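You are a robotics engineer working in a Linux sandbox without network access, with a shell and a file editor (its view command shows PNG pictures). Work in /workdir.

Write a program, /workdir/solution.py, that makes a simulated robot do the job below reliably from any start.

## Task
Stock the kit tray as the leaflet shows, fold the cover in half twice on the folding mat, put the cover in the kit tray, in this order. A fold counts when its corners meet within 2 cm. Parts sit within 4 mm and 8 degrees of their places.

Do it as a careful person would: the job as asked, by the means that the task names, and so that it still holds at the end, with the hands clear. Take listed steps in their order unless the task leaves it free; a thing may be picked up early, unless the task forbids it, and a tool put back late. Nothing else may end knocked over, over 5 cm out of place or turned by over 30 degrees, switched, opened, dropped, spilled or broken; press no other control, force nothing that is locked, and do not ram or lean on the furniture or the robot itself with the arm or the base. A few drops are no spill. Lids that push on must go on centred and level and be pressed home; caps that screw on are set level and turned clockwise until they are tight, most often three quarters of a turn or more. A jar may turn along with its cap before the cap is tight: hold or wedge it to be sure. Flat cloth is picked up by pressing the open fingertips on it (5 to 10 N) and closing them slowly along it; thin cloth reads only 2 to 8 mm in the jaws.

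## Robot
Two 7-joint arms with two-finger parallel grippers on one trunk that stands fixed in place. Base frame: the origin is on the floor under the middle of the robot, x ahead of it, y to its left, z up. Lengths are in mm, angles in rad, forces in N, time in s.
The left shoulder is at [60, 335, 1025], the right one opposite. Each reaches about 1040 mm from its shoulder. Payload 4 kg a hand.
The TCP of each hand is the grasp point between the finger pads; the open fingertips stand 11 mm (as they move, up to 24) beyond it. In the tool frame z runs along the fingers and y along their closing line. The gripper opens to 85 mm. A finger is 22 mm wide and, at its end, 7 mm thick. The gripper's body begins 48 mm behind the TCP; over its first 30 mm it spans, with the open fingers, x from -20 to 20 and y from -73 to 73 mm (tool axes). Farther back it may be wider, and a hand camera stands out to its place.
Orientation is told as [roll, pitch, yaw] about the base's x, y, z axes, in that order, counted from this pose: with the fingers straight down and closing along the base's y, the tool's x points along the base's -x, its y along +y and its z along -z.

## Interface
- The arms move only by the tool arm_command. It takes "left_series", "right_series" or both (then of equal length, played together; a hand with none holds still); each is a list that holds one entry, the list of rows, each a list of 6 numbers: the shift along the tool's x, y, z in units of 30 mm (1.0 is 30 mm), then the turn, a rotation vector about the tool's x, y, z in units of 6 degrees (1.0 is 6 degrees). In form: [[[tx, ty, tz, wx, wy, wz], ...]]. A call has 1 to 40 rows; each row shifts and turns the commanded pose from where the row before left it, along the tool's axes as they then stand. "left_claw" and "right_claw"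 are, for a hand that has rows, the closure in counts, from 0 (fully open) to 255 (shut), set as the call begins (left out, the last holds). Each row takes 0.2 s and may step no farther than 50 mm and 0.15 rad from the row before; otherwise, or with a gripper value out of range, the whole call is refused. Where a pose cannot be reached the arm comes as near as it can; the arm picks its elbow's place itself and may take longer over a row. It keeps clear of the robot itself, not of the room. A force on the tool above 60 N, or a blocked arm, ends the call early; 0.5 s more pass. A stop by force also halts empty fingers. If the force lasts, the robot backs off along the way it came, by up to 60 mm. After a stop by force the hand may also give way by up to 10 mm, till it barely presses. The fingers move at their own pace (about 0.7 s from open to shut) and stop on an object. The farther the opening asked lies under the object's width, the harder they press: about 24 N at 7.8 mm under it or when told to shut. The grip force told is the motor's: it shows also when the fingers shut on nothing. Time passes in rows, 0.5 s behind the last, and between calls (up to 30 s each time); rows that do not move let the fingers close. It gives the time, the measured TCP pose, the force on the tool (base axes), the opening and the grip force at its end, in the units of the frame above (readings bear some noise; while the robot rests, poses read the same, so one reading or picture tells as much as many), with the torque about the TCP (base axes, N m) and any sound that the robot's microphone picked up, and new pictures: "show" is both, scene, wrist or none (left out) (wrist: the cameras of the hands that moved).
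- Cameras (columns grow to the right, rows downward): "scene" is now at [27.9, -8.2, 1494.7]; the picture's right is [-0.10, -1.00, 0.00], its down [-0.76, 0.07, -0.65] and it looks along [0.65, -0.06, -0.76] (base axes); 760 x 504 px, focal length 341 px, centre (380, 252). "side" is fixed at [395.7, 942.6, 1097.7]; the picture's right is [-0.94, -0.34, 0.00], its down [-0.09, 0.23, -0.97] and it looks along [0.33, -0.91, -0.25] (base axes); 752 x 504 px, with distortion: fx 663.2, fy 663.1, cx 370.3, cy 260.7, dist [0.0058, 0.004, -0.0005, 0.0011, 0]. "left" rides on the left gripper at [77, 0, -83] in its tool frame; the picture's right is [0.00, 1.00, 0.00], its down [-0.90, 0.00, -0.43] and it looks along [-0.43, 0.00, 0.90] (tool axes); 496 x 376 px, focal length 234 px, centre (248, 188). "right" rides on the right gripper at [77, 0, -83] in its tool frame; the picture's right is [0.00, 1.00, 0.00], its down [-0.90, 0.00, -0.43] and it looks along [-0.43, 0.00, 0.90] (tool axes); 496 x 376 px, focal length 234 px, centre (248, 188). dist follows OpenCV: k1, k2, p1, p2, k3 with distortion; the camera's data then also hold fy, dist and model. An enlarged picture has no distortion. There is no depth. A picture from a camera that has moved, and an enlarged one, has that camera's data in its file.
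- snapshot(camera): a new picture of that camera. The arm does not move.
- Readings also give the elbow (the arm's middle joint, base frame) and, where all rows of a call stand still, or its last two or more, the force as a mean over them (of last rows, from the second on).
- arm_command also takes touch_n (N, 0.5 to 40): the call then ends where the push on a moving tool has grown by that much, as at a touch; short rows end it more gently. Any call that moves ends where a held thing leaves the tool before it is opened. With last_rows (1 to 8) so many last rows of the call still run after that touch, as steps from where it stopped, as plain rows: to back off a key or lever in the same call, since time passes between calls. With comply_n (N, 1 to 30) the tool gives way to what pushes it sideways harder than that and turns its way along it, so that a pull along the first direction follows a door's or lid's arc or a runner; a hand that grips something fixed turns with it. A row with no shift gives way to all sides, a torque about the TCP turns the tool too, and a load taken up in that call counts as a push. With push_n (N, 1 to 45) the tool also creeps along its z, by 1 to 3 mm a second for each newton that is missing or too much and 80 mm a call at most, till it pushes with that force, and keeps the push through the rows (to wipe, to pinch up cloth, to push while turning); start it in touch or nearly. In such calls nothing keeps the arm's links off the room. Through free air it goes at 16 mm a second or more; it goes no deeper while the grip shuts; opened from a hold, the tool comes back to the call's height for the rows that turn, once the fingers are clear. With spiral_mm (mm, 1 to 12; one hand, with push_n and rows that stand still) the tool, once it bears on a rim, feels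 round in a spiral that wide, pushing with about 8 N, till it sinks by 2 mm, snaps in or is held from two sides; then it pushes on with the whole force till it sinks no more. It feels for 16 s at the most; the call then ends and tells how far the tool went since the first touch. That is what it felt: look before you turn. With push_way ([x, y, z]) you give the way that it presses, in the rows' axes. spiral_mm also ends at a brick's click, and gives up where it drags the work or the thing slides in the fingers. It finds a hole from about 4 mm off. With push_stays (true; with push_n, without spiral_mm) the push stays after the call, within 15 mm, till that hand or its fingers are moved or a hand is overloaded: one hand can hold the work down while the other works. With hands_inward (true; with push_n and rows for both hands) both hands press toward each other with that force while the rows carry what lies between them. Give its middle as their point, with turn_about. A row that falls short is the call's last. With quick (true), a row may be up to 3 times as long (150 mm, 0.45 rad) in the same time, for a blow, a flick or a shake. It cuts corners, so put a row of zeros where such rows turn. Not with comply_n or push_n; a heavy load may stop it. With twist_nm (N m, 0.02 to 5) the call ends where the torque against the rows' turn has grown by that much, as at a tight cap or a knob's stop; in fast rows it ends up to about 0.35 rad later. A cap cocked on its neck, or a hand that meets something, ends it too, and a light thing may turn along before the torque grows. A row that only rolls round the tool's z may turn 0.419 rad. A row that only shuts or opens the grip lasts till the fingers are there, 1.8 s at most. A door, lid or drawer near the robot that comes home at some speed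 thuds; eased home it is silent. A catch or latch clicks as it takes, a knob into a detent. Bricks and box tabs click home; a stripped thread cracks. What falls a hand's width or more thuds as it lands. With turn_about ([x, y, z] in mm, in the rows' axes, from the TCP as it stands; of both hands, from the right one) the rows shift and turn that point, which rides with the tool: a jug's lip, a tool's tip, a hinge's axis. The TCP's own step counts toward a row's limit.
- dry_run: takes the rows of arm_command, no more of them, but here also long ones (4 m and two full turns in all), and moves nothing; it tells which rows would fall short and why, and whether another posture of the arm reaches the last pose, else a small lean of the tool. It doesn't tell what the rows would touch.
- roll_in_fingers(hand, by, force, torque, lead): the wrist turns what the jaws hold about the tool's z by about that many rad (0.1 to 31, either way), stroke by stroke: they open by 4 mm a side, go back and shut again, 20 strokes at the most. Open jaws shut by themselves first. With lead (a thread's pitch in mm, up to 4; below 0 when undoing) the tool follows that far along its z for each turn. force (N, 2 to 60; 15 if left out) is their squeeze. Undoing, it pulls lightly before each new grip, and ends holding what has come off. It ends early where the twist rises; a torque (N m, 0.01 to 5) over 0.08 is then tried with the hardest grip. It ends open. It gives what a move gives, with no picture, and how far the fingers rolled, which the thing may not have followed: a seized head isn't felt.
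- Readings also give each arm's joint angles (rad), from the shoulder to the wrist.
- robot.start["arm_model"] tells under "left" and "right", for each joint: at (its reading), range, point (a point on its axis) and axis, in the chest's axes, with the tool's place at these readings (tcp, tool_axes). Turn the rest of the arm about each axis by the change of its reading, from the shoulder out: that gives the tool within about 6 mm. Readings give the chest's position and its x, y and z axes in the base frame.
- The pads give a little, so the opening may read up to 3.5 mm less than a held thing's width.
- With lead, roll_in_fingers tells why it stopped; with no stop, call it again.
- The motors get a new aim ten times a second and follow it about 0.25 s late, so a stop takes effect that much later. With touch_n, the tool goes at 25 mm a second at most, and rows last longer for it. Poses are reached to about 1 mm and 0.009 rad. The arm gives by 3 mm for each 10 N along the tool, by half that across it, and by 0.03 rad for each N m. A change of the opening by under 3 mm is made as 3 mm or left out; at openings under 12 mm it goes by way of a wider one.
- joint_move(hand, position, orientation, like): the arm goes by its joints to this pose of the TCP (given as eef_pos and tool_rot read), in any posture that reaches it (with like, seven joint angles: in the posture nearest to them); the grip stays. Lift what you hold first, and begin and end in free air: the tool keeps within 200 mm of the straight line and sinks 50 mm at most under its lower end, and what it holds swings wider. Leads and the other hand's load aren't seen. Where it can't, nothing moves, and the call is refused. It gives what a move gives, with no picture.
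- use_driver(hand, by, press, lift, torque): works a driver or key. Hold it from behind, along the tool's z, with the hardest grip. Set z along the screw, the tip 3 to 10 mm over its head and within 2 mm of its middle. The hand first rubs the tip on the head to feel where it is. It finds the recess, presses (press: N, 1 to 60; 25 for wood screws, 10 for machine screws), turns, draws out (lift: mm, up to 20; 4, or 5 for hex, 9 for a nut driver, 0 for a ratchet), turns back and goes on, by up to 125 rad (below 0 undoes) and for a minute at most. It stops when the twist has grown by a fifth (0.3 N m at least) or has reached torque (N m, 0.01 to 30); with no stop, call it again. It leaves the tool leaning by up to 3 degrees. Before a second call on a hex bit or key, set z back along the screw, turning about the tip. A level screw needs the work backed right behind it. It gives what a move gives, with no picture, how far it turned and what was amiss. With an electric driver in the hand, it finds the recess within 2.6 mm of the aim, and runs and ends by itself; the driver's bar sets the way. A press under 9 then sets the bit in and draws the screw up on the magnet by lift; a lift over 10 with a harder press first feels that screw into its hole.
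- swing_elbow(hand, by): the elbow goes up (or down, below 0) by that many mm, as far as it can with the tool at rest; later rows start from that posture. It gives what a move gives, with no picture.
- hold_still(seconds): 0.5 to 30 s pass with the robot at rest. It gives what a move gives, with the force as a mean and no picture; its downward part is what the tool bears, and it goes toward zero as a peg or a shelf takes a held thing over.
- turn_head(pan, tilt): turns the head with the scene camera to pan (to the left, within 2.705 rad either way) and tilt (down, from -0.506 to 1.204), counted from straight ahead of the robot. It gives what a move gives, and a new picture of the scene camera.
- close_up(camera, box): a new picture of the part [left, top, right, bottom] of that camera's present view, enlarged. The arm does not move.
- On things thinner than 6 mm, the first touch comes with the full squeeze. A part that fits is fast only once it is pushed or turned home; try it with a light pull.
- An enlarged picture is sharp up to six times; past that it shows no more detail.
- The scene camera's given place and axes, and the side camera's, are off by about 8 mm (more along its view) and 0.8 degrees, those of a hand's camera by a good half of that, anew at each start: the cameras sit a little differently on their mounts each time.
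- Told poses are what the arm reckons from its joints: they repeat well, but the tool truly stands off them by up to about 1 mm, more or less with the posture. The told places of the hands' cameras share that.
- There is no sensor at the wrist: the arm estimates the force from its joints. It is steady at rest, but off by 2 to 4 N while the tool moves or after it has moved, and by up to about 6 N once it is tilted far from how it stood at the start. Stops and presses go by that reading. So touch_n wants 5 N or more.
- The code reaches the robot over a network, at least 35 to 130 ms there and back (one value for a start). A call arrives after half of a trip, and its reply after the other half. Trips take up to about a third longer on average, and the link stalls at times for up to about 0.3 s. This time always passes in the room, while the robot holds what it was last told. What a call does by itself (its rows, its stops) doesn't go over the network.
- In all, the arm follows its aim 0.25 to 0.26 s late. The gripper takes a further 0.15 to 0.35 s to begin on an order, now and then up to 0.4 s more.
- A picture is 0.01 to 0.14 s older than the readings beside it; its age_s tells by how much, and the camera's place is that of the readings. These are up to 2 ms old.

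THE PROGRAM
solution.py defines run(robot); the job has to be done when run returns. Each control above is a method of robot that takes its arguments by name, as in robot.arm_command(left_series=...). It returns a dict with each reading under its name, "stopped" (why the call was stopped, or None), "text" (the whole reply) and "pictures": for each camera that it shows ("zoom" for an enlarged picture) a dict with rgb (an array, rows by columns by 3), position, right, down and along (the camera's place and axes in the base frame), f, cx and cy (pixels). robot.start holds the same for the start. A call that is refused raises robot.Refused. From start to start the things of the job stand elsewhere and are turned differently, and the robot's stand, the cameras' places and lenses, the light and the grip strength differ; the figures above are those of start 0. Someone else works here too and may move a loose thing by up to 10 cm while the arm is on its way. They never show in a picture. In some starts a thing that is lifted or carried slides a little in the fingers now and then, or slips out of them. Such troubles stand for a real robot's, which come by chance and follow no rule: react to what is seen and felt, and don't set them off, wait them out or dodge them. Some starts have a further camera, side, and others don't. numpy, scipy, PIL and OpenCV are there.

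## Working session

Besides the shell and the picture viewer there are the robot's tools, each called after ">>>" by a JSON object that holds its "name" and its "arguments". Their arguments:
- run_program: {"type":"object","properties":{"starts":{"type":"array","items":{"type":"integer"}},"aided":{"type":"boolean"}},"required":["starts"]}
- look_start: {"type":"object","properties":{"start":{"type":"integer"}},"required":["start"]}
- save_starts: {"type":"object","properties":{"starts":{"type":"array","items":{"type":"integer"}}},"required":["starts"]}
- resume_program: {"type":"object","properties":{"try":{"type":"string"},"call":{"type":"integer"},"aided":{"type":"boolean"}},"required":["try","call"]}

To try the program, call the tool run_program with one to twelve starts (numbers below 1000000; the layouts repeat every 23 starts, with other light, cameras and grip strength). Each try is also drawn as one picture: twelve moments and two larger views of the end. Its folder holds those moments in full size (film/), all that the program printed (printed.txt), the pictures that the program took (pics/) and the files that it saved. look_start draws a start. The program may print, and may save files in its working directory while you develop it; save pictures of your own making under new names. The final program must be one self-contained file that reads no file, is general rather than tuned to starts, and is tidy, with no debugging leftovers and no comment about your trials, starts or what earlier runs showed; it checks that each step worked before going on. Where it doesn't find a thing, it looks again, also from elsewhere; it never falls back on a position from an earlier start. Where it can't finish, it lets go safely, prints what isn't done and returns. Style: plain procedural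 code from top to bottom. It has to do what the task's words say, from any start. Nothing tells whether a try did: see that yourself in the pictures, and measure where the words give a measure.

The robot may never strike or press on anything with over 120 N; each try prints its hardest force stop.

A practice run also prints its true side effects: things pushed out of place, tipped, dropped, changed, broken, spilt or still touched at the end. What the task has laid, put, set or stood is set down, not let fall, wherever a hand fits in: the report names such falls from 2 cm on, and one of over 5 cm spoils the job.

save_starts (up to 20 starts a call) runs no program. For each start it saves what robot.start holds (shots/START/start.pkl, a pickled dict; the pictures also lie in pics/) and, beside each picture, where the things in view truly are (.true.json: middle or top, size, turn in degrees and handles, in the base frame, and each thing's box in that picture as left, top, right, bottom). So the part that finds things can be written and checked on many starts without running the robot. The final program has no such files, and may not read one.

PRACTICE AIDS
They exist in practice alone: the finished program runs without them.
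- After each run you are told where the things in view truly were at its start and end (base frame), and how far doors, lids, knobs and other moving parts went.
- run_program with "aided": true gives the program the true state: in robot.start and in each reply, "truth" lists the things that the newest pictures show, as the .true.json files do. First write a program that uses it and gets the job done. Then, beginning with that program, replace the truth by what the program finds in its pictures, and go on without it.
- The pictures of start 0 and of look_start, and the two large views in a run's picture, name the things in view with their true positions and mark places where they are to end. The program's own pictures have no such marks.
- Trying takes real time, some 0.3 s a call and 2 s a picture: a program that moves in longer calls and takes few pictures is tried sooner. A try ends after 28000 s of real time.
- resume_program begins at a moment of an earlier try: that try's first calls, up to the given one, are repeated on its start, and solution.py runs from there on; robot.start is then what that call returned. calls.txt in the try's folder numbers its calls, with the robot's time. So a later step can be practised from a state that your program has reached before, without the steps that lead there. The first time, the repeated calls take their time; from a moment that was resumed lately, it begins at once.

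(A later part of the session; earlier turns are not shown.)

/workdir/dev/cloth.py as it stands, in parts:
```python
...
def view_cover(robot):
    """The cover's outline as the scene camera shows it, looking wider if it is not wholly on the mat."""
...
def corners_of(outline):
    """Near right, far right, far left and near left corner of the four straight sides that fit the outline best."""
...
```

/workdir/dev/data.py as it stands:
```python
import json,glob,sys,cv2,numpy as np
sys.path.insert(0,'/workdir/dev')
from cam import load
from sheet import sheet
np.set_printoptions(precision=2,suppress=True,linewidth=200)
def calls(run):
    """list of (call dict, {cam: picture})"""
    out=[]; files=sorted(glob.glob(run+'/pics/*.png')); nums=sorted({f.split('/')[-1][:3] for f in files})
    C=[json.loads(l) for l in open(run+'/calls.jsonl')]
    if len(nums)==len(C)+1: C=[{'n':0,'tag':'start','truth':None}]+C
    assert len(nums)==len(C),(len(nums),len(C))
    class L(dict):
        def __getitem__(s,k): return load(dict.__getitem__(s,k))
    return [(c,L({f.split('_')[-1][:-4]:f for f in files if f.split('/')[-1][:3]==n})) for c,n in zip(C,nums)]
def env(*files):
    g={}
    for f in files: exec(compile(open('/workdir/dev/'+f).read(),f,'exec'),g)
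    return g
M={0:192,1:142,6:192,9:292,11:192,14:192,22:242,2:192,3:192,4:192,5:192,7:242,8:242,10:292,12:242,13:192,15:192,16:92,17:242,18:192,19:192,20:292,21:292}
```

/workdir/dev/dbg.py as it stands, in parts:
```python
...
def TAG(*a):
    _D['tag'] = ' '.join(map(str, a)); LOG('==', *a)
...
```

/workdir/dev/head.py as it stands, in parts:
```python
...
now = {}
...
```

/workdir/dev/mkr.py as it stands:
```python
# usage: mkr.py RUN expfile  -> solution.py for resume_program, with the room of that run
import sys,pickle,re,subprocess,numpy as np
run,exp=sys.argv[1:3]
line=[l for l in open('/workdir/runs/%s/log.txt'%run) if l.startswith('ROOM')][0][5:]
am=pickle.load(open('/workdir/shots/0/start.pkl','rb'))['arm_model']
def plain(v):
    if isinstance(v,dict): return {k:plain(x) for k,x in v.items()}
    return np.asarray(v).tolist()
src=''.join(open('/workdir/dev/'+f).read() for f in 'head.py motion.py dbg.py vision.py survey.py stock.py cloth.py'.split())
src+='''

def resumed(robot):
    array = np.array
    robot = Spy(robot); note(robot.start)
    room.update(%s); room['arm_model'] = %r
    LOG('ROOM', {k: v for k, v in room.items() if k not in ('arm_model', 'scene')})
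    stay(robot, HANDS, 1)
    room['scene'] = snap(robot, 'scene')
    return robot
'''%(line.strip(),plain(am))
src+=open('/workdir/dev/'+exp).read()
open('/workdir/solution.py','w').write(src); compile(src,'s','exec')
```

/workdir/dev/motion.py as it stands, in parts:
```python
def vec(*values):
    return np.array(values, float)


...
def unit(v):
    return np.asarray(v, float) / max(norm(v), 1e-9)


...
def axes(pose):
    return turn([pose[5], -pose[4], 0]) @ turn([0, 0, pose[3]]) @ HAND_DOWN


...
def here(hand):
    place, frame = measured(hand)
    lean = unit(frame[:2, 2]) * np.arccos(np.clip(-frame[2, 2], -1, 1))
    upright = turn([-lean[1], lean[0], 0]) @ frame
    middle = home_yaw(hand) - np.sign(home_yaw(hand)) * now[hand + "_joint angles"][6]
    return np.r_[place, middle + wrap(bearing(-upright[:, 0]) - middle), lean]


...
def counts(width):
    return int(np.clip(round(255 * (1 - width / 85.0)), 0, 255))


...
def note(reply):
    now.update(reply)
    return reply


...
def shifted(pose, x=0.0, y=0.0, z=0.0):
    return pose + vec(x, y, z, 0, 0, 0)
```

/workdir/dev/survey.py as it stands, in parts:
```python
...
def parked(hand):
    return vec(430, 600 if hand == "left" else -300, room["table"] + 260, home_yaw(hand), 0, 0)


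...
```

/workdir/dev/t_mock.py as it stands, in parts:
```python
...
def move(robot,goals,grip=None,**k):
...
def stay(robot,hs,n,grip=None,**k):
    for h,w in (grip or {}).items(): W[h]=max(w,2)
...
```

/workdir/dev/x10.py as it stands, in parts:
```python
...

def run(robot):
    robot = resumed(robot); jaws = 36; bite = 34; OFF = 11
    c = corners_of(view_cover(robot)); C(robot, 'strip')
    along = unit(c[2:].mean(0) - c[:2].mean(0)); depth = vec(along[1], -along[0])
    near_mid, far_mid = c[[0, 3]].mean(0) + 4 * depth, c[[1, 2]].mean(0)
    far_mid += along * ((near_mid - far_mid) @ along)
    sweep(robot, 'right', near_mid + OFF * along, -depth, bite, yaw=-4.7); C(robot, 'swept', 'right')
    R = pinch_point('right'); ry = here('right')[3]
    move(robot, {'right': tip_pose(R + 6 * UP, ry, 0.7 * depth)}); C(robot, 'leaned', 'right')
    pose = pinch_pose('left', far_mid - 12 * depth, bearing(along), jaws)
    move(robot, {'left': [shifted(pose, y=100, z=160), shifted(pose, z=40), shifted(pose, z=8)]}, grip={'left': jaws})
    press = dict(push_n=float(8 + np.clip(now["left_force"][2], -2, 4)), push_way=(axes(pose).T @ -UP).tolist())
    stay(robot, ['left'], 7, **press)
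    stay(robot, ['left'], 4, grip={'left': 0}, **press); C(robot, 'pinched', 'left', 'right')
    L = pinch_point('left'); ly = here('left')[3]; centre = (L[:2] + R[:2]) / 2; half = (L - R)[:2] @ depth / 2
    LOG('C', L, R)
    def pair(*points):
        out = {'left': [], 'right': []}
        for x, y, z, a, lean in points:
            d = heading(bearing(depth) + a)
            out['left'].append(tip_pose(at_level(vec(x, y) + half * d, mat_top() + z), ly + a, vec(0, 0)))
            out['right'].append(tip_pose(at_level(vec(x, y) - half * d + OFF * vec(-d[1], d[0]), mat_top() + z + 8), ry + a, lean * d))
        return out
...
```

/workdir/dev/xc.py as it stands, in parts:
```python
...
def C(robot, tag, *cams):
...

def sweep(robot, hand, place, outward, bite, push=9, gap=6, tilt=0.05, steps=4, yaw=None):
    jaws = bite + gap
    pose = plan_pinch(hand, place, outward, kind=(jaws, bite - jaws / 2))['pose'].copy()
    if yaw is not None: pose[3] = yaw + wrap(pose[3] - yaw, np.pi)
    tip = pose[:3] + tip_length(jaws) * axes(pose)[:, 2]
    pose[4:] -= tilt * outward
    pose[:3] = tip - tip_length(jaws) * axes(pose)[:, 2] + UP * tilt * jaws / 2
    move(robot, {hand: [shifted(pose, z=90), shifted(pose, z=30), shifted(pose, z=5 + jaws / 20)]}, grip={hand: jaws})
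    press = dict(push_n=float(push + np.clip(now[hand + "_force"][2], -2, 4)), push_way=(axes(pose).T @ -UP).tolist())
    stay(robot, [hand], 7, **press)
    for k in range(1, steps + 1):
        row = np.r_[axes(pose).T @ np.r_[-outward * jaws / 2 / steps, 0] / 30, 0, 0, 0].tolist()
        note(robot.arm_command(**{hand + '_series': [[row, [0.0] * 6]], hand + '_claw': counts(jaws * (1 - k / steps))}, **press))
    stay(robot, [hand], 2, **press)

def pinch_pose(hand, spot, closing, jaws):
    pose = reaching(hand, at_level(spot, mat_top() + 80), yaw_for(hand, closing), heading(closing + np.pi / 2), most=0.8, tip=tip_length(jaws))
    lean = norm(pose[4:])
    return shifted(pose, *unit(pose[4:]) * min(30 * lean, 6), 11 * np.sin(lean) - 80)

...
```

```bash
cd /workdir; dev/sl.sh 021_start7 | cut -c1-230 | head -40; cat dev/t_pick.py; cat dev/sl.sh; tail -n +37 dev/x9.py
```

```text
#1 172.5 1 |l [429.9,599.4,1001] r[0,0,-3.14] F[0.2,-0.2,2.1] w36.5 |r [430.4,-300.5,999.6] r[0,0,-3.14] F[-3,0.6,-0.4] w35.9
 cover [[541,28,743],[539,444,743],[536,443,744],[540,29,744]] 0.5 755.0
C strip 36.5 35.9 [[541,28,743],[539,444,743],[536,443,744],[540,29,744]] [1,3,414,415,415,416]
#5 177.0 17 c=135 |r [550.7,247.7,775.3] r[-0.06,-0.2,1.56] F[-2,0.7,1.1] w40.1
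#6 179.1 7 push_n=10.1 |r [550.2,247.8,768.7] r[-0.06,-0.2,1.56] F[-5,-3.2,10.3] w40.5
#7 180.6 2 c=165 push_n=10.1 |r [552.6,249.9,770.2] r[-0.05,-0.21,1.56] F[-2.8,0,2] w28.3
 ! stopped in row 2 (right hand): the held thing left the tool; the commanded pose is now the measured one
 cover [[539,30,743],[539,444,743],[536,443,744],[538,31,744]] 0.5 755.0
#8 182.1 2 c=195 push_n=10.1 |r [558.5,250.7,770.5] r[-0.05,-0.21,1.56] F[-2.9,1.8,1.6] w18.4
 cover [[539,30,744],[539,444,743],[536,443,744],[536,33,744]] 0.5 758.0
#9 183.1 2 c=225 push_n=10.1 |r [562.8,250.7,770.1] r[-0.04,-0.21,1.57] F[-4.2,1.4,5.7] w9.7
 cover [[539,30,744],[539,443,743],[536,441,744],[535,36,744]] 0.5 759.0
#10 184.6 2 c=255 push_n=10.1 |r [566.2,252,769.6] r[-0.04,-0.21,1.57] F[-6.6,1.4,7.2] w2.5
 cover [[539,30,744],[539,443,743],[536,440,744],[534,37,744]] 0.5 759.0
#11 185.6 2 push_n=10.1 |r [566.6,252.4,769.5] r[-0.05,-0.21,1.57] F[-7.2,0.4,9.3] w2.5
 cover [[539,30,744],[539,443,743],[536,440,744],[534,38,744]] 0.5 759.0
C swept 36.5 2.5 [[539,30,744],[539,443,743],[536,440,744],[534,38,744]] [4,9,402,405,410,413]
#13 187.4 6 |r [553.6,257.6,765.9] r[-0.7,0,1.56] F[-1.9,1.3,6.9] w2.5
 cover [[539,30,744],[538,442,743],[535,437,744],[533,41,744]] 0.49 760.0
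C leaned 36.5 2.5 [[539,30,744],[538,442,743],[535,437,744],[533,41,744]] [5,12,396,401,407,412]
#15 191.3 15 c=147 |l [694.8,233.7,773.7] r[0,0,3.13] F[1.1,0.7,1.1] w36.5
#16 193.3 7 push_n=9.1 |l [695.1,233.9,767.2] r[0,0,3.13] F[-2.6,1.3,10] w36.5
#17 199.4 4 push_n=9.1 c=255 |l [696.7,232.4,768.7] r[0,0.01,3.12] F[-0.2,-1.1,8.1] w8.7
 cover [[542,32,744],[547,440,743],[547,435,745],[538,42,744]] 0.48 764.0
C pinched 8.7 2.5 [[542,32,744],[547,440,743],[547,435,745],[538,42,744]] [5,10,393,398,403,408]
C [696.94 232.4 744.24] [567.76 257.56 745.61]
#20 201.1 7 |l [695.8,241.2,836.7] r[0,-0.01,3.13] F[0.6,1,1.8] w0.0 |r [553.2,255,836] r[-0.7,0.01,1.56] F[0.5,2.5,0] w2.5
 ! stopped in row 5 (left hand): the held thing left the tool; the commanded pose is now the measured one
 cover [[544,33,746],[548,440,743],[533,414,743],[522,67,743]] 0.47 827.0
C half 0.0 2.5 [[544,33,746],[548,440,743],[533,414,743],[522,67,743]] [30,40,347,373,381,407]
#22 205.2 9 |l [696.6,244.2,1010.2] r[0,0,3.13] F[-0.3,-1.3,0] w0.0 |r [552.5,256.8,1013.7] r[-0.69,0.01,1.56] F[-0.6,2,-0.5] w2.5
 cover [[544,33,746],[548,440,743],[585,269,843],[556,298,809]] 0.24 1004.0
 cover [[544,33,746],[548,440,743],[591,270,845],[563,293,808]] 0.24 1004.0
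C up 0.0 2.5 [[544,33,746],[548,440,743],[591,270,845],[563,293,808]] [51,161,202,261,267,407]
#24 211.5 28 |l [438.7,205.7,887.2] r[0,0,-1.58] F[1.3,0.3,1.8] w0.0 |r [427.7,64.9,890.1] r[-0.5,0.01,-3.13] F[-1.6,0.9,-1] w2.5
 cover [[544,33,746],[526,279,752],[462,54,711],[416,34,681]] 0.24 879.0
 cover [[544,33,746],[526,279,752],[462,54,711],[416,33,682]] 0.25 879.0
C front 0.0 2.5 [[544,33,746],[526,279,752],[462,54,711],[416,33,682]] [58,91,143,237,246,278]
#26 216.0 17 |l [738.8,206.7,779.7] r[0,0,-1.58] F[0.9,-0.6,0.7] w0.0 |r [727.2,63.6,784.2] r[-0.5,0.01,-3.14] F[-2.6,2.2,-0.9] w2
 cover [[568,31,743],[519,272,748],[580,17,744],[580,-21,759]] 0.25 803.0
# usage: t_pick.py cols scale run:n:cam ...
from data import *
F=[];L=[];cache={}
for a in sys.argv[3:]:
    r,ns,cam=a.split(':')
    if r not in cache: cache[r]={c['n']:(c,p) for c,p in calls('/workdir/runs/'+r)}
    lo,hi=(map(int,ns.split('-')) if '-' in ns else (int(ns),int(ns)))
    for n in range(lo,hi+1):
        if n in cache[r]:
            c,p=cache[r][n]
            for k in p:
                if k[0] in cam: F.append(dict.__getitem__(p,k)); L.append('%s #%d %s %s'%(r[9:],n,k[0],c['tag']))
F=[cv2.imread(f) for f in F]; F=[cv2.resize(f,(500,int(500*f.shape[0]/f.shape[1])),interpolation=cv2.INTER_AREA) for f in F]
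print(len(F)); sheet(F,'/tmp/a.png',int(sys.argv[1]),float(sys.argv[2]),labels=L)
#!/bin/bash
sed -E 's/ arm_c//; s/, /,/g; s/-?0\.0,/0,/g; s/\.0([],])/\1/g; s/ e-?[0-9]+//g; s/  +/ /g; s/(left|right)_claw/c/g' /workdir/runs/$1/log.txt | grep -v -e close -e ^ROOM | cut -c1-${W:-130}
    arc = [(0.04, 0.1), (0.25, 0.33), (0.5, 0.45), (0.75, 0.33), (0.93, 0.12)]
    route = [(*start + shift * part, norm(shift) * rise, yaw) for part, rise in arc]
    carry_cloth(robot, {hand: route}, step=25); C(robot, 'over', 'right')
    def skim(place, h):
        pose = held_at(hand, place, 15, yaw)
        return shifted(pose, z=mat_top() + h - hand_points(pose, 30)[:, 2].min())
    move(robot, {hand: skim(end, 12)}, step=10)
    stay(robot, [hand], 3, grip={hand: 30}); C(robot, 'open', 'right')
    move(robot, {hand: skim(end + way * (bite + 25), 10)}, step=8); C(robot, 'stroked', 'right')
    move(robot, {hand: skim(end + way * (bite + 25), 90)}); C(robot, 'up', 'right', 'left')
    o = see_cover(robot); C(robot, 'seen')
    c = corners_of(o); LOG('C', c.astype(int).tolist())
    hand = 'right'; centre = c.mean(0); out = unit(unit(c[0] - c[1]) + unit(c[0] - c[3])); bite = 48
    move(robot, {'left': np.r_[480, centre[1] + 200, 900, np.pi - 1.2, 0.2, -0.6]})
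    sweep(robot, hand, c[0], out, bite); C(robot, 'pinched', 'right')
    start, yaw = pinch_point(hand)[:2], here(hand)[3]; L = norm(c[2] - start); diag = unit(c[2] - start)
    carry_cloth(robot, {hand: [(*start, 30, yaw), (*start + diag * 60, 150, yaw)]}, step=20); C(robot, 'lift', 'left')
    carry_cloth(robot, {hand: [(*start + diag * 130, L + 60, yaw)]}, step=20, rest=2); C(robot, 'hang', 'left', 'z')
    move(robot, {'left': np.r_[600, room['tray'][1] + 290, 920, np.pi - 0.9, 0.5, -0.7]})
    end = local_to_base(room['tray'], (40, 0)) + start - centre
    route = [(*end + diag * d, h, yaw) for d, h in ((L - 25, L + 70), (L - 25, L + 10), (L - 55, L - 25), (60, 85), (0, 35), (0, 14))]
    carry_cloth(robot, {hand: route[:1]}, step=25, rest=2); C(robot, 'over', 'left')
    carry_cloth(robot, {hand: route[1:3]}, step=15); C(robot, 'touch', 'left')
    carry_cloth(robot, {hand: route[3:]}, step=15); C(robot, 'down', 'left')
    stay(robot, [hand], 3, grip={hand: 50}); C(robot, 'open', 'right')
    carry_cloth(robot, {hand: [(*route[-1][:2], 150, yaw)]}); C(robot, 'free', 'left', 'right')
    move(robot, {hand: over_tray(-120, 0, 300, -np.pi, 0.3)}, rest=2); C(robot, 'end', 'right')
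```

```bash
cd /workdir
ls runs | tail -12; dev/sl.sh 020_start7 | grep -E '^(==|C|   !)' ; ls runs/020_start7/pics | tail -30 | grep png | tr '\n' ' '; cd dev; python t_pick.py 4 1 020_start7:1-80:lr
```

```text
011_start7
011_start9
012_start7
013_start7
014_start7
015_start7
016_start7
017_start7
018_start7
019_start7
020_start7
021_start7
C pinched 4.0 35.9 [[541,28,743],[569,436,747],[564,437,773],[539,30,744]] [3,26,407,408,408,410]
C [608.01 442.09] [603.06 29.78] [609.96 407.57] [605.88 67.75]
C over 2.9 35.9 [[541,29,744],[558,122,787],[546,115,787],[537,34,744]] [6,13,92,96,100,103]
C open 29.6 35.9 [[541,29,744],[559,78,774],[541,46,771],[537,34,745]] [6,28,31,36,57,60]
C stroked 29.6 35.9 [[541,29,744],[558,75,773],[543,26,747],[537,34,745]] [4,6,10,53,56,57]
C up 29.6 35.9 [[541,29,744],[558,75,773],[543,26,747],[537,34,745]] [4,6,10,53,56,57]
C seen 35.5 35.9 [[541,29,744],[558,75,773],[543,26,747],[537,34,745]] [4,6,10,53,56,57]
C [[538,26],[705,32],[716,237],[528,254]]
C pinched 35.5 5.1 [[572,62,749],[562,76,766],[576,57,764],[567,66,749]] [6,16,19,20,23,24]
C lift 35.5 3.2 [[610,108,890],[598,121,907],[614,103,907],[605,112,890]] [6,18,20,21,24,24]
C hang 35.5 3.2 [[654,161,1033],[637,170,1047],[654,152,1048],[649,165,1031]] [6,17,20,21,23,24]
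C over 35.5 3.2 [[893,-220,1043],[874,-208,1050],[889,-226,1058],[890,-215,1040]] [6,16,20,21,23,24]
C touch 35.5 3.2 [[874,-244,948],[856,-231,957],[872,-249,964],[870,-240,945]] [6,16,20,21,23,25]
C down 35.5 3.2 [[766,-374,762],[754,-361,778],[771,-379,778],[761,-370,761]] [6,17,20,21,23,24]
C open 35.5 49.6 [[747,-388,764],[764,-355,777],[770,-390,782],[745,-384,761]] [5,29,33,35,38,39]
C free 35.5 49.6 [[743,-392,746],[739,-356,768],[738,-400,755],[742,-389,745]] [3,13,15,40,42,45]
C end 35.5 50.0 [[743,-392,746],[739,-356,768],[738,-400,755],[742,-389,745]] [3,13,15,40,42,45]
158_right.png 159_left.png 162_zoom.png 163_zoom.png 173_right.png 175_left.png 177_left.png 178_zoom.png 183_left.png 185_left.png 188_left.png 190_right.png 192_left.png 193_right.png 195_right.png 16
```

View /tmp/a.png

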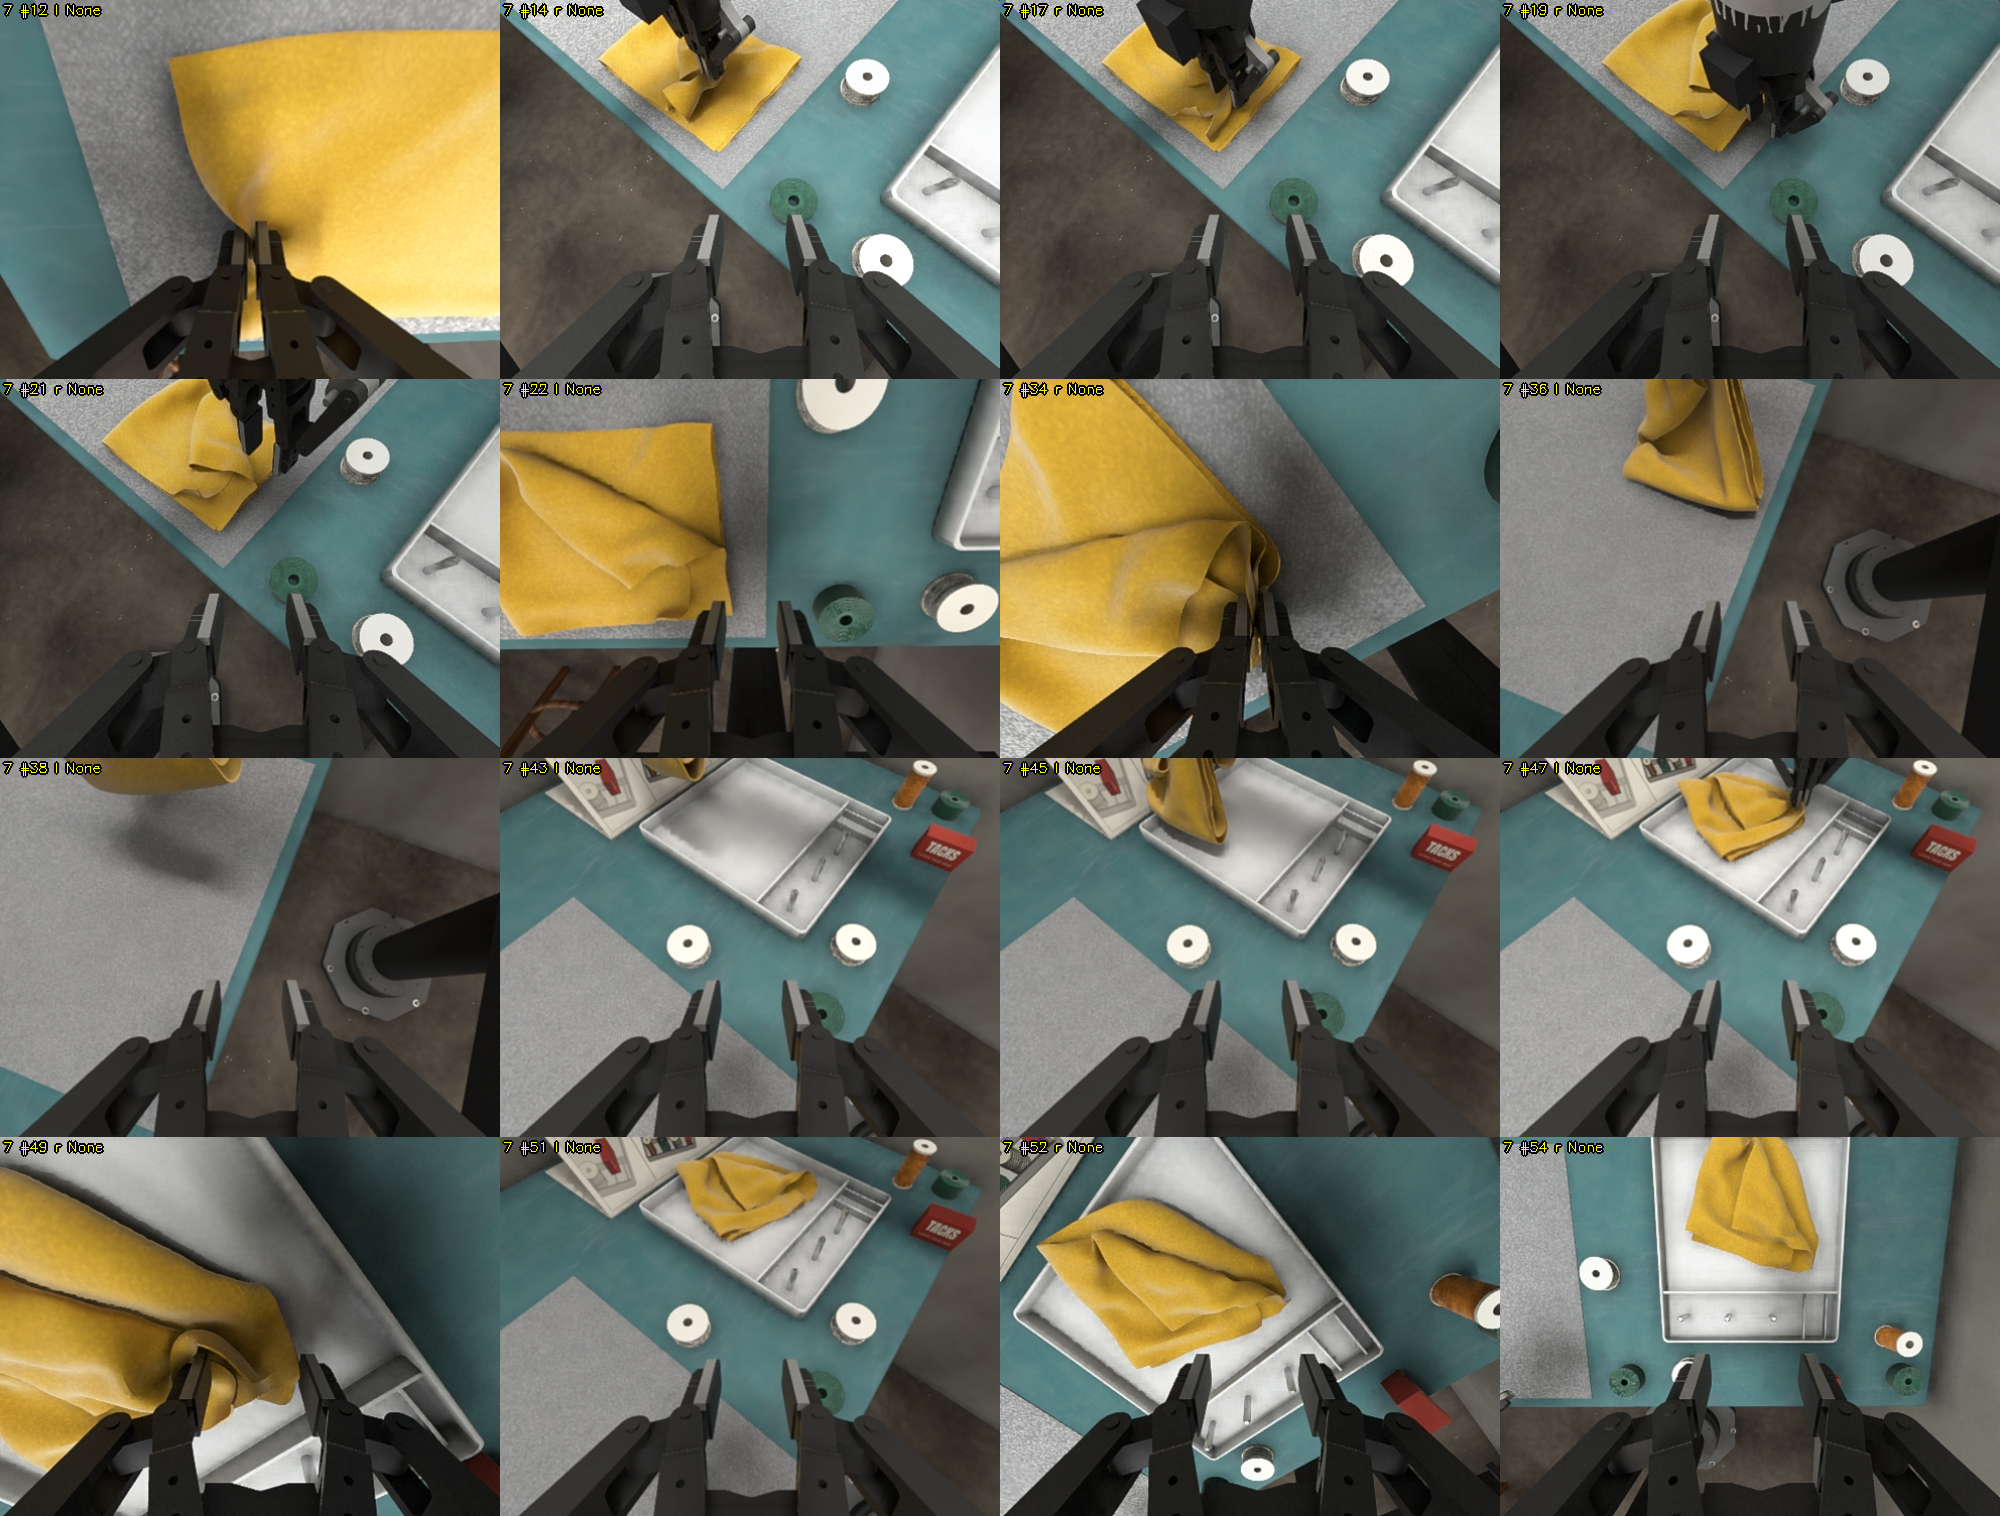

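```bash
cd /workdir; python - <<'E'
s=open('dev/xc.py').read()
old=s[s.index("    for k in range(1, steps + 1):"):s.index("def pinch_pose")]
new='''    for k in range(1, steps + 1):
        row = np.r_[axes(pose).T @ np.r_[-outward * jaws / 2 / steps, 0] / 30, 0, 0, 0].tolist()
        note(robot.arm_command(**{hand + '_series': [[row, [0.0] * 6]], hand + '_claw': counts(jaws * (1 - k / steps))}, **press))
        if now[hand + '_force'][2] < press['push_n'] - 3: stay(robot, [hand], 6, **press)
    stay(robot, [hand], 2, **press)

'''
open('dev/xc.py','w').write(s.replace(old,new))
t=open('dev/x10.py').read(); t=t[t.index('def run(robot)'):]
t=t.replace("bite = 34; OFF = 11","bite = 36; OFF = 8").replace("far_mid - 12 * depth","far_mid - 28 * depth")
open('dev/x11.py','w').write(open('dev/xc.py').read()+'\n'+t)
E
python dev/mkr.py 011_start7 x11.py
```

```text
(no output)
```

>>> {"name": "resume_program", "arguments": {"try": "019_start7", "call": 108, "aided": true}}

```text
start 7: the program ran to its end; ended at 225 s after 36 calls; force stops 0; side effects: none; picture: runs/022_start7/film.png
truly, at the start (base frame, mm): thread spool middle [624.0, -535.0, 773.0], turned 140.0 degrees; webbing coil middle [547.0, -82.0, 752.0], turned 168.0 degrees; piping reel middle [730.0, -52.0, 752.0], turned 36.0 degrees; webbing coil middle [549.0, -569.0, 752.0], turned 12.0 degrees; piping reel middle [559.0, -190.0, 752.0], turned 18.0 degrees; tack box middle [526.0, -433.0, 762.0], turned -82.0 degrees; cover middle [698.0, 254.0, 765.0], its own corners [[785.0, 289.0, 743.0], [751.0, 159.0, 743.0], [726.0, 219.0, 788.0], [634.0, 323.0, 743.0]], 21% lying open; kit tray top [818.0, -298.0, 744.0], turned -90.0 degrees
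truly, at the end (base frame, mm): thread spool middle [624.0, -535.0, 773.0], turned 140.0 degrees; webbing coil middle [547.0, -82.0, 752.0], turned 168.0 degrees; piping reel middle [730.0, -52.0, 752.0], turned 36.0 degrees; webbing coil middle [549.0, -569.0, 752.0], turned 12.0 degrees; piping reel middle [559.0, -190.0, 752.0], turned 18.0 degrees; tack box middle [526.0, -433.0, 762.0], turned -82.0 degrees; cover middle [629.0, 176.0, 747.0], its own corners [[478.0, 256.0, 740.0], [484.0, 263.0, 746.0], [564.0, 31.0, 744.0], [574.0, 36.0, 743.0]], 34% lying open; folding mat top [718.0, 242.0, 742.0], turned -90.0 degrees; kit tray top [818.0, -298.0, 744.0], turned -90.0 degrees; kit tray middle [778.0, -298.0, 765.0], turned -90.0 degrees
```

```bash
cd /workdir; W=170 dev/sl.sh 022_start7 | grep -v cover; cd dev; python t_pick.py 4 1 022_start7:4-80:lrz
```

```text
#1 172.5 1 |l [429.9,599.4,1001] r[0,0,-3.14] F[0.2,-0.2,2.1] w36.5 |r [430.4,-300.5,999.6] r[0,0,-3.14] F[-3,0.6,-0.4] w35.9
C strip 36.5 35.9 [[541,28,743],[539,444,743],[536,443,744],[540,29,744]] [1,3,414,415,415,416]
#5 177.0 17 c=129 |r [552,245.5,775.1] r[-0.06,-0.2,1.57] F[-1.6,0.7,0.9] w42.0
#6 179.0 7 push_n=9.9 |r [552.3,245.3,768.6] r[-0.05,-0.2,1.57] F[-4.9,-1.8,9.6] w42.4
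#7 180.5 2 c=160 push_n=9.9 |r [554.8,247.3,769.4] r[-0.05,-0.2,1.57] F[-6.4,-0.6,11.9] w31.9
#8 182.0 2 c=192 push_n=9.9 |r [559.7,247.5,770.1] r[-0.05,-0.2,1.56] F[-5.3,1,9.8] w19.9
#9 182.9 2 c=224 push_n=9.9 |r [565.3,247.6,769.9] r[-0.05,-0.2,1.57] F[-6,0.7,9.5] w10.4
#10 184.4 2 c=255 push_n=9.9 |r [571.1,247.3,768.9] r[-0.05,-0.2,1.56] F[-6.1,1.8,7.9] w2.9
#11 185.4 2 push_n=9.9 |r [571,247.5,768.8] r[-0.05,-0.2,1.56] F[-5.9,0.7,9.1] w2.9
C swept 36.5 2.9 [[538,31,744],[538,442,743],[535,438,744],[534,37,744]] [5,7,401,405,407,411]
#13 187.3 6 |r [557.5,252.4,765.9] r[-0.7,0,1.56] F[-2.6,-0.3,7.3] w2.9
C leaned 36.5 2.9 [[538,31,744],[538,441,743],[535,436,744],[534,37,744]] [5,7,399,404,405,410]
#15 190.8 14 c=147 |l [679.2,232.7,773.2] r[0,0,3.13] F[1.3,-0.2,1.8] w36.5
#16 192.8 7 push_n=9.8 |l [678.6,233.8,767.1] r[0,0,3.13] F[-2.9,2.7,10.6] w36.5
#17 198.9 4 push_n=9.8 c=255 |l [680.7,233.2,768.3] r[0.01,0.01,3.13] F[-1.7,-0.9,11] w2.5
C pinched 2.5 2.9 [[544,33,744],[545,439,743],[546,432,745],[542,40,745]] [7,7,392,399,399,406]
C [680.92 233.03 743.84] [572.36 252.44 744.88]
#20 201.9 7 |l [680.2,242.6,878.4] r[0,-0.01,3.13] F[-0.2,0.7,2.1] w2.5 |r [557.4,249.6,884] r[-0.7,0,1.55] F[0,2,-0.1] w2.9
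C half 2.5 2.9 [[555,81,743],[554,399,743],[527,369,743],[549,93,743]] [13,40,276,289,306,318]
#22 205.3 7 |l [681.2,241.3,1012] r[0,0,3.13] F[-0.5,-0.6,0.9] w2.5 |r [555.6,252,1014.2] r[-0.7,0,1.55] F[-1.8,1.9,-0.4] w2.9
C up 2.5 2.9 [[667,203,743],[710,281,743],[520,259,835],[535,243,808]] [34,89,152,182,190,212]
#24 211.4 27 |l [438.5,194.6,886.1] r[0,0,-1.57] F[1.4,0.4,2] w2.5 |r [431.2,75.2,890.7] r[-0.5,0,-3.14] F[-1.2,1.1,-1.1] w2.5
C front 2.5 2.5 [[443,259,600],[431,257,603],[430,24,709],[444,54,683]] [12,42,218,221,255,259]
#26 215.6 17 |l [737.6,195.8,779.2] r[0,0,-1.57] F[-0.6,0.3,1.7] w2.5 |r [729.2,74.5,784.9] r[-0.5,0,-3.14] F[-2.1,2.1,-0.3] w2.5
C laid 2.5 2.5 [[478,256,740],[484,263,746],[564,31,744],[574,36,743]] [11,11,240,240,244,245]
#29 218.4 3 c=165 c=165 |l [737.5,196,779.4] r[0,0,-1.57] F[-0.2,0.3,1.7] w30.4 |r [730.5,74.3,783.7] r[-0.5,0,-3.14] F[-2.3,2.6,-0.5] w29.6
C open 30.4 29.6 [[478,256,740],[484,263,746],[564,31,744],[574,36,743]] [11,11,240,240,244,245]
#32 220.6 3 |l [737.8,195.1,875.4] r[0,0,-1.57] F[-0.8,-0.4,1.6] w30.4 |r [730.1,74.5,881.2] r[-0.49,0,3.14] F[-1.7,4.2,-0.3] w29.6
C free 30.4 29.6 [[478,256,740],[484,263,746],[564,31,744],[574,36,743]] [11,11,240,240,244,245]
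#35 225.0 13 c=147 c=147 |l [429.1,598.7,999.8] r[0,0,-3.14] F[1.3,2.5,0.6] w36.5 |r [430.3,-300,999.7] r[0,0,-3.14] F[-2.7,2.4,-0.6] w36.5
C [[575,30],[772,57],[761,218],[495,322]]
15
```

View /tmp/a.png

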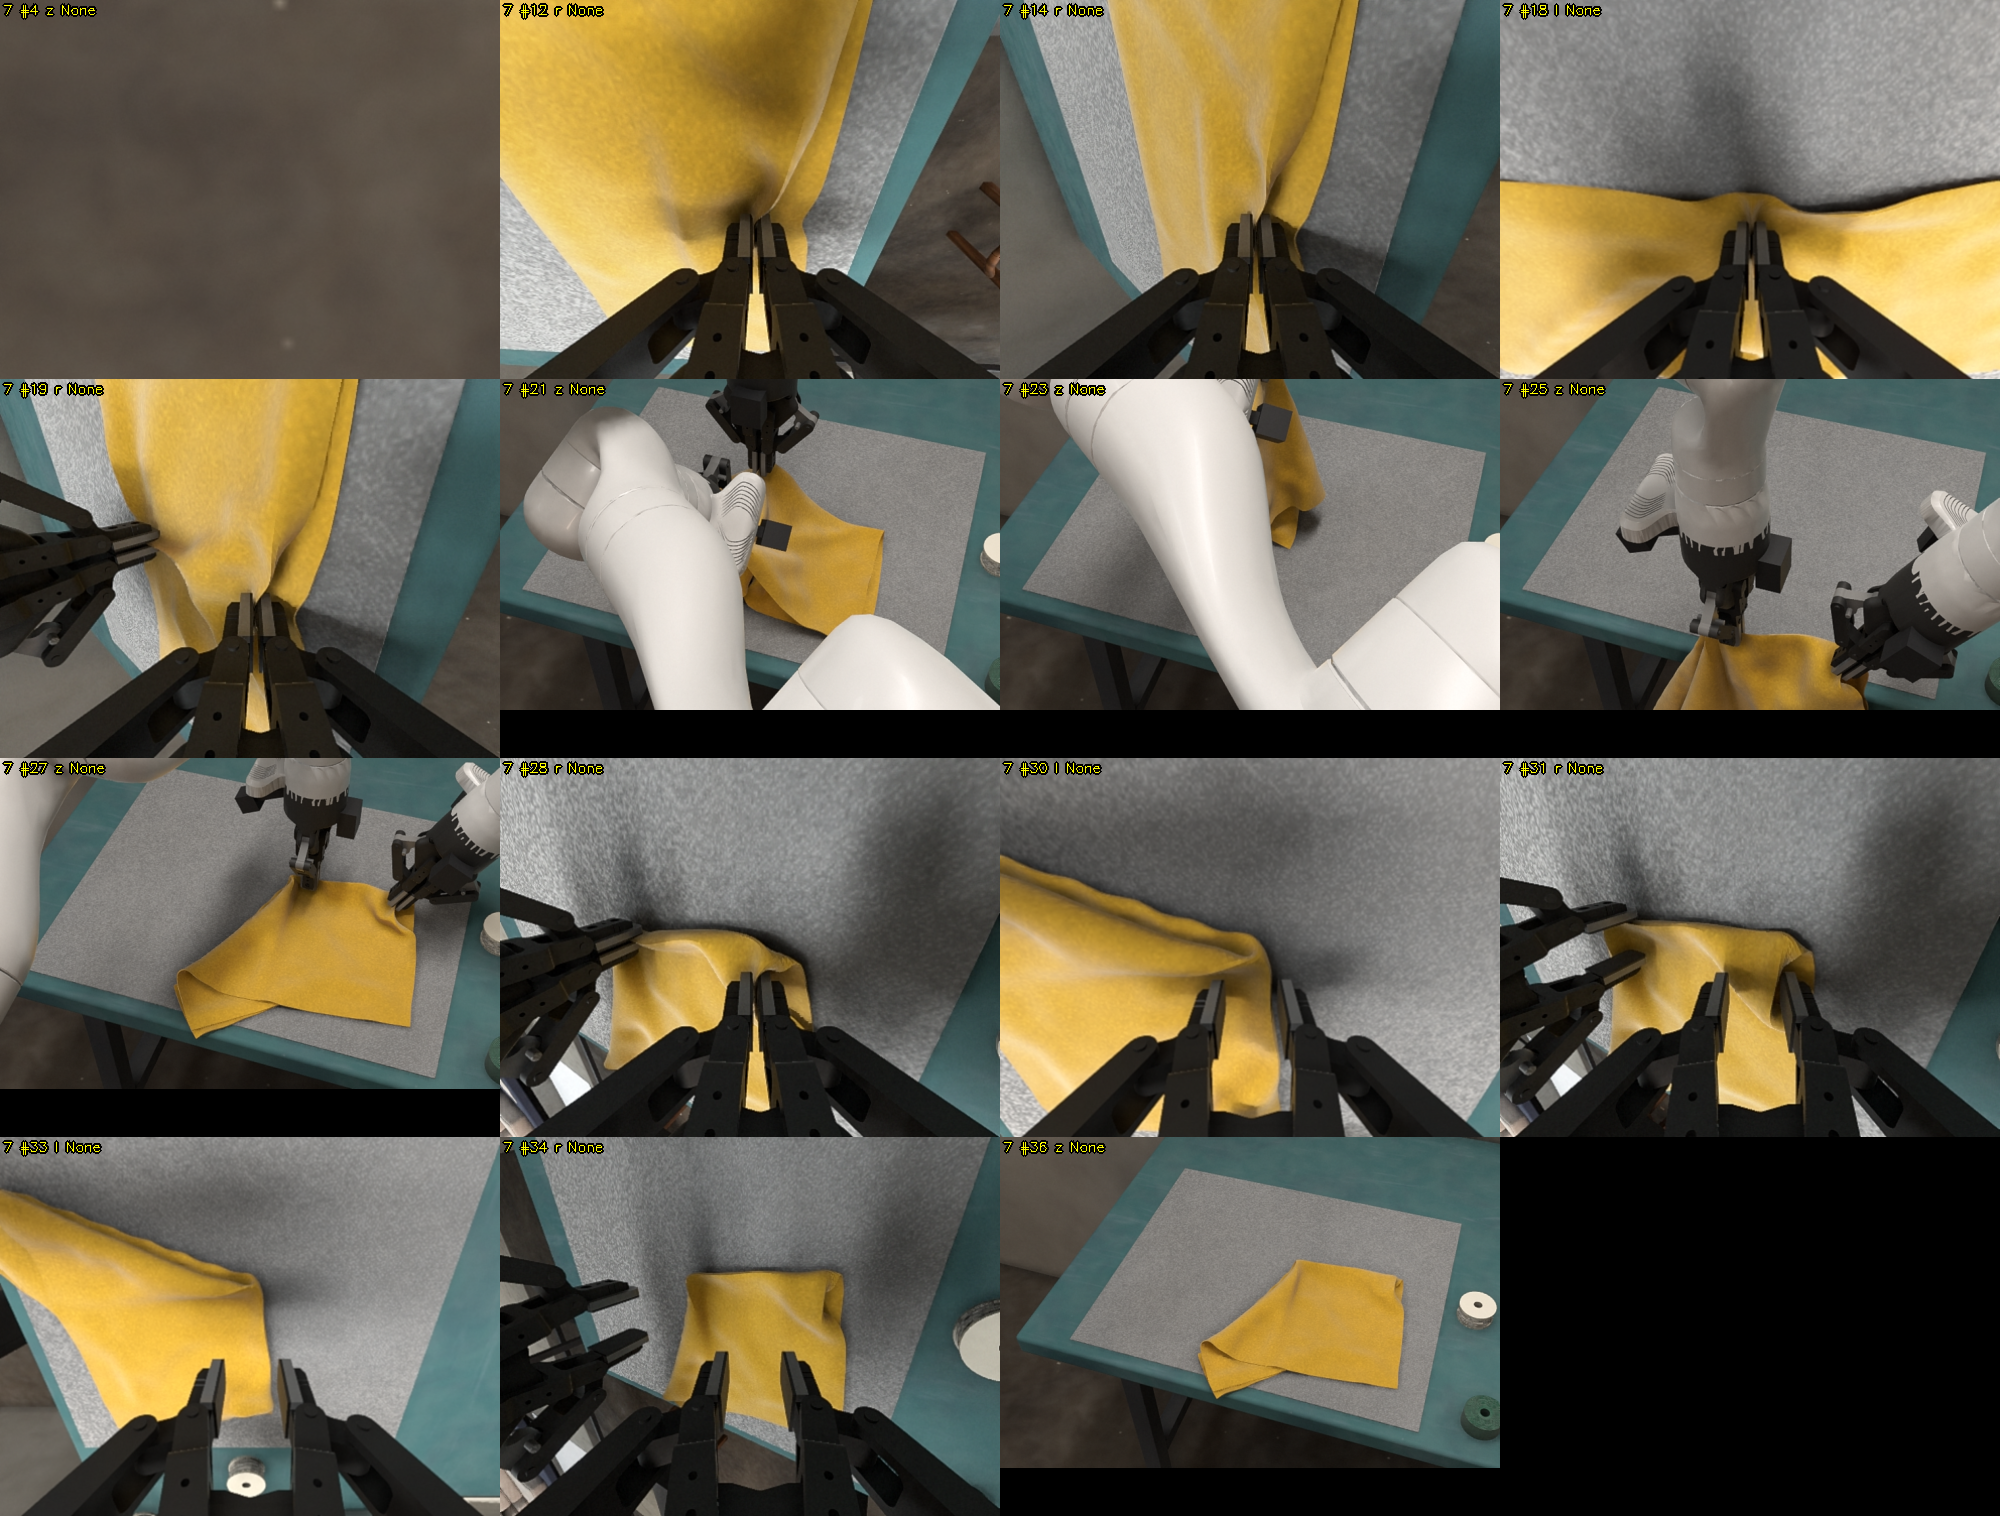

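```bash
cd /workdir; python - <<'E'
s=open('dev/xc.py').read()
s=s.replace("steps=4, yaw=None):","steps=4, yaw=None, film=False):")
s=s.replace("    stay(robot, [hand], 7, **press)\n","    stay(robot, [hand], 7, **press)\n    if film: robot.close_up(camera=hand, box=[168, 160, 328, 280])\n")
s=s.replace("stay(robot, [hand], 6, **press)\n","stay(robot, [hand], 6, **press)\n        if film: robot.close_up(camera=hand, box=[168, 160, 328, 280])\n")
open('dev/xc.py','w').write(s)
open('dev/x12.py','w').write(s+'''
def run(robot):
    robot = resumed(robot)
    c = corners_of(view_cover(robot)); C(robot, 'strip')
    along = unit(c[2:].mean(0) - c[:2].mean(0)); depth = vec(along[1], -along[0])
    near_mid = c[[0, 3]].mean(0) + 4 * depth
    for hand, off, tilt, bite in (('right', 0, 0.16, 40), ('left', 120, 0.16, 40), ('right', -120, 0.05, 40)):
        TAG(hand, off, tilt, bite)
        sweep(robot, hand, near_mid + off * along, -depth, bite, tilt=tilt, yaw=-4.7 if hand == 'right' else 1.57, film=True)
        p = here(hand)
        move(robot, {hand: shifted(p, z=30)}, step=15, rest=1); C(robot, 'lift', hand)
        move(robot, {hand: shifted(p, x=-25, z=6)}, step=15)
        stay(robot, [hand], 3, grip={hand: 30})
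        move(robot, {hand: [shifted(p, x=-25, z=90), parked(hand)]})
''')
E
python dev/mkr.py 011_start7 x12.py
```

```text
(no output)
```

>>> {"name": "resume_program", "arguments": {"try": "019_start7", "call": 108, "aided": true}}

```text
start 7: the program ran to its end; ended at 238 s after 55 calls; force stops 0; side effects: none; picture: runs/023_start7/film.png
truly, at the start (base frame, mm): thread spool middle [624.0, -535.0, 773.0], turned 140.0 degrees; webbing coil middle [547.0, -82.0, 752.0], turned 168.0 degrees; piping reel middle [730.0, -52.0, 752.0], turned 36.0 degrees; webbing coil middle [549.0, -569.0, 752.0], turned 12.0 degrees; piping reel middle [559.0, -190.0, 752.0], turned 18.0 degrees; tack box middle [526.0, -433.0, 762.0], turned -82.0 degrees; cover middle [698.0, 254.0, 765.0], its own corners [[785.0, 289.0, 743.0], [751.0, 159.0, 743.0], [726.0, 219.0, 788.0], [634.0, 323.0, 743.0]], 21% lying open; kit tray top [818.0, -298.0, 744.0], turned -90.0 degrees
truly, at the end (base frame, mm): thread spool middle [624.0, -535.0, 773.0], turned 140.0 degrees; webbing coil middle [547.0, -82.0, 752.0], turned 168.0 degrees; piping reel middle [730.0, -52.0, 752.0], turned 36.0 degrees; webbing coil middle [549.0, -569.0, 752.0], turned 12.0 degrees; piping reel middle [559.0, -190.0, 752.0], turned 18.0 degrees; tack box middle [526.0, -433.0, 762.0], turned -82.0 degrees; cover middle [604.0, 236.0, 747.0], its own corners [[541.0, 45.0, 743.0], [525.0, 430.0, 743.0], [499.0, 412.0, 741.0], [513.0, 63.0, 743.0]], 46% lying open; folding mat top [718.0, 242.0, 742.0], turned -90.0 degrees; kit tray top [818.0, -298.0, 744.0], turned -90.0 degrees; kit tray middle [778.0, -298.0, 765.0], turned -90.0 degrees
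```

```bash
cd /workdir; W=170 dev/sl.sh 023_start7 | grep -v cover | grep -E '^(==|C| !)|push'; cd dev; python t_pick.py 6 0.66 023_start7:5-80:lrz
```

```text
C strip 36.5 35.9 [[541,28,743],[539,444,743],[536,443,744],[540,29,744]] [1,3,414,415,415,416]
== right 0 0.16 40
#6 178.9 7 push_n=10.1 |r [549.7,237.6,769.4] r[-0.16,-0.18,1.57] F[-4.8,-1.9,8.9] w46.7
#8 180.5 2 c=152 push_n=10.1 |r [555.7,239.4,771] r[-0.17,-0.19,1.58] F[-3.6,0.5,9.7] w35.1
#10 182.1 2 c=186 push_n=10.1 |r [560.8,239.4,771] r[-0.17,-0.18,1.57] F[-5.3,2,8.4] w23.6
#12 183.7 2 c=220 push_n=10.1 |r [565.4,239.8,770.1] r[-0.16,-0.19,1.58] F[-6.2,2.2,8.3] w11.6
#14 185.3 2 c=255 push_n=10.1 |r [573.3,239.3,769.6] r[-0.17,-0.18,1.57] F[-5.1,2.4,8] w2.9
#16 186.3 2 push_n=10.1 |r [573.1,239.3,769.6] r[-0.17,-0.18,1.57] F[-4.3,2.1,8.8] w2.9
C lift 36.5 2.9 [[538,35,743],[537,436,743],[530,427,743],[536,38,744]] [3,11,389,392,398,401]
== left 120 0.16 40
#23 201.2 7 push_n=10.9 |l [551.8,355.9,769.2] r[-0.15,0,1.56] F[-2.9,0.1,11.4] w46.7
#25 202.7 2 c=152 push_n=10.9 |l [555.7,355.8,769.7] r[-0.15,0,1.56] F[-4.1,-1.4,13.5] w35.1
#27 204.3 2 c=186 push_n=10.9 |l [561.5,355.8,770] r[-0.15,0,1.55] F[-4.5,-0.2,9.8] w23.2
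#29 205.9 2 c=220 push_n=10.9 |l [567.5,355.6,769.6] r[-0.15,0,1.56] F[-5.1,-2.2,8.5] w12.3
#31 207.5 2 c=255 push_n=10.9 |l [574,355.2,769] r[-0.16,0,1.56] F[-1.4,0.9,10.4] w4.0
#33 208.6 2 push_n=10.9 |l [574,355.2,769] r[-0.16,0,1.56] F[-1.5,1.1,10.3] w4.0
C lift 4.0 29.6 [[538,35,743],[554,425,769],[529,409,777],[530,39,743]] [8,30,371,375,387,391]
== right -120 0.05 40
#40 223.9 7 push_n=9.1 |r [552.3,114.5,766.2] r[-0.04,0,1.56] F[-5.1,-0.9,9.3] w46.4
#42 225.0 2 c=152 push_n=9.1 |r [554.9,117.1,766.9] r[-0.04,0,1.56] F[-8.7,1.1,10.8] w35.1
#44 226.1 2 c=186 push_n=9.1 |r [560.6,117.9,768.1] r[-0.05,-0.01,1.56] F[-7.3,0.7,10] w22.0
#46 227.2 2 c=220 push_n=9.1 |r [566.7,118.1,768.2] r[-0.04,0,1.56] F[-8.5,2.4,9.9] w10.8
#48 228.8 2 c=255 push_n=9.1 |r [573.3,117.9,768.5] r[-0.05,0,1.56] F[-6.3,1.7,8.5] w3.2
#50 229.8 2 push_n=9.1 |r [573.3,117.9,768.5] r[-0.05,0,1.56] F[-6.5,1.7,8.4] w3.2
C lift 30.0 2.5 [[542,46,743],[525,430,743],[499,412,741],[534,67,743]] [22,31,346,363,368,384]
18
```

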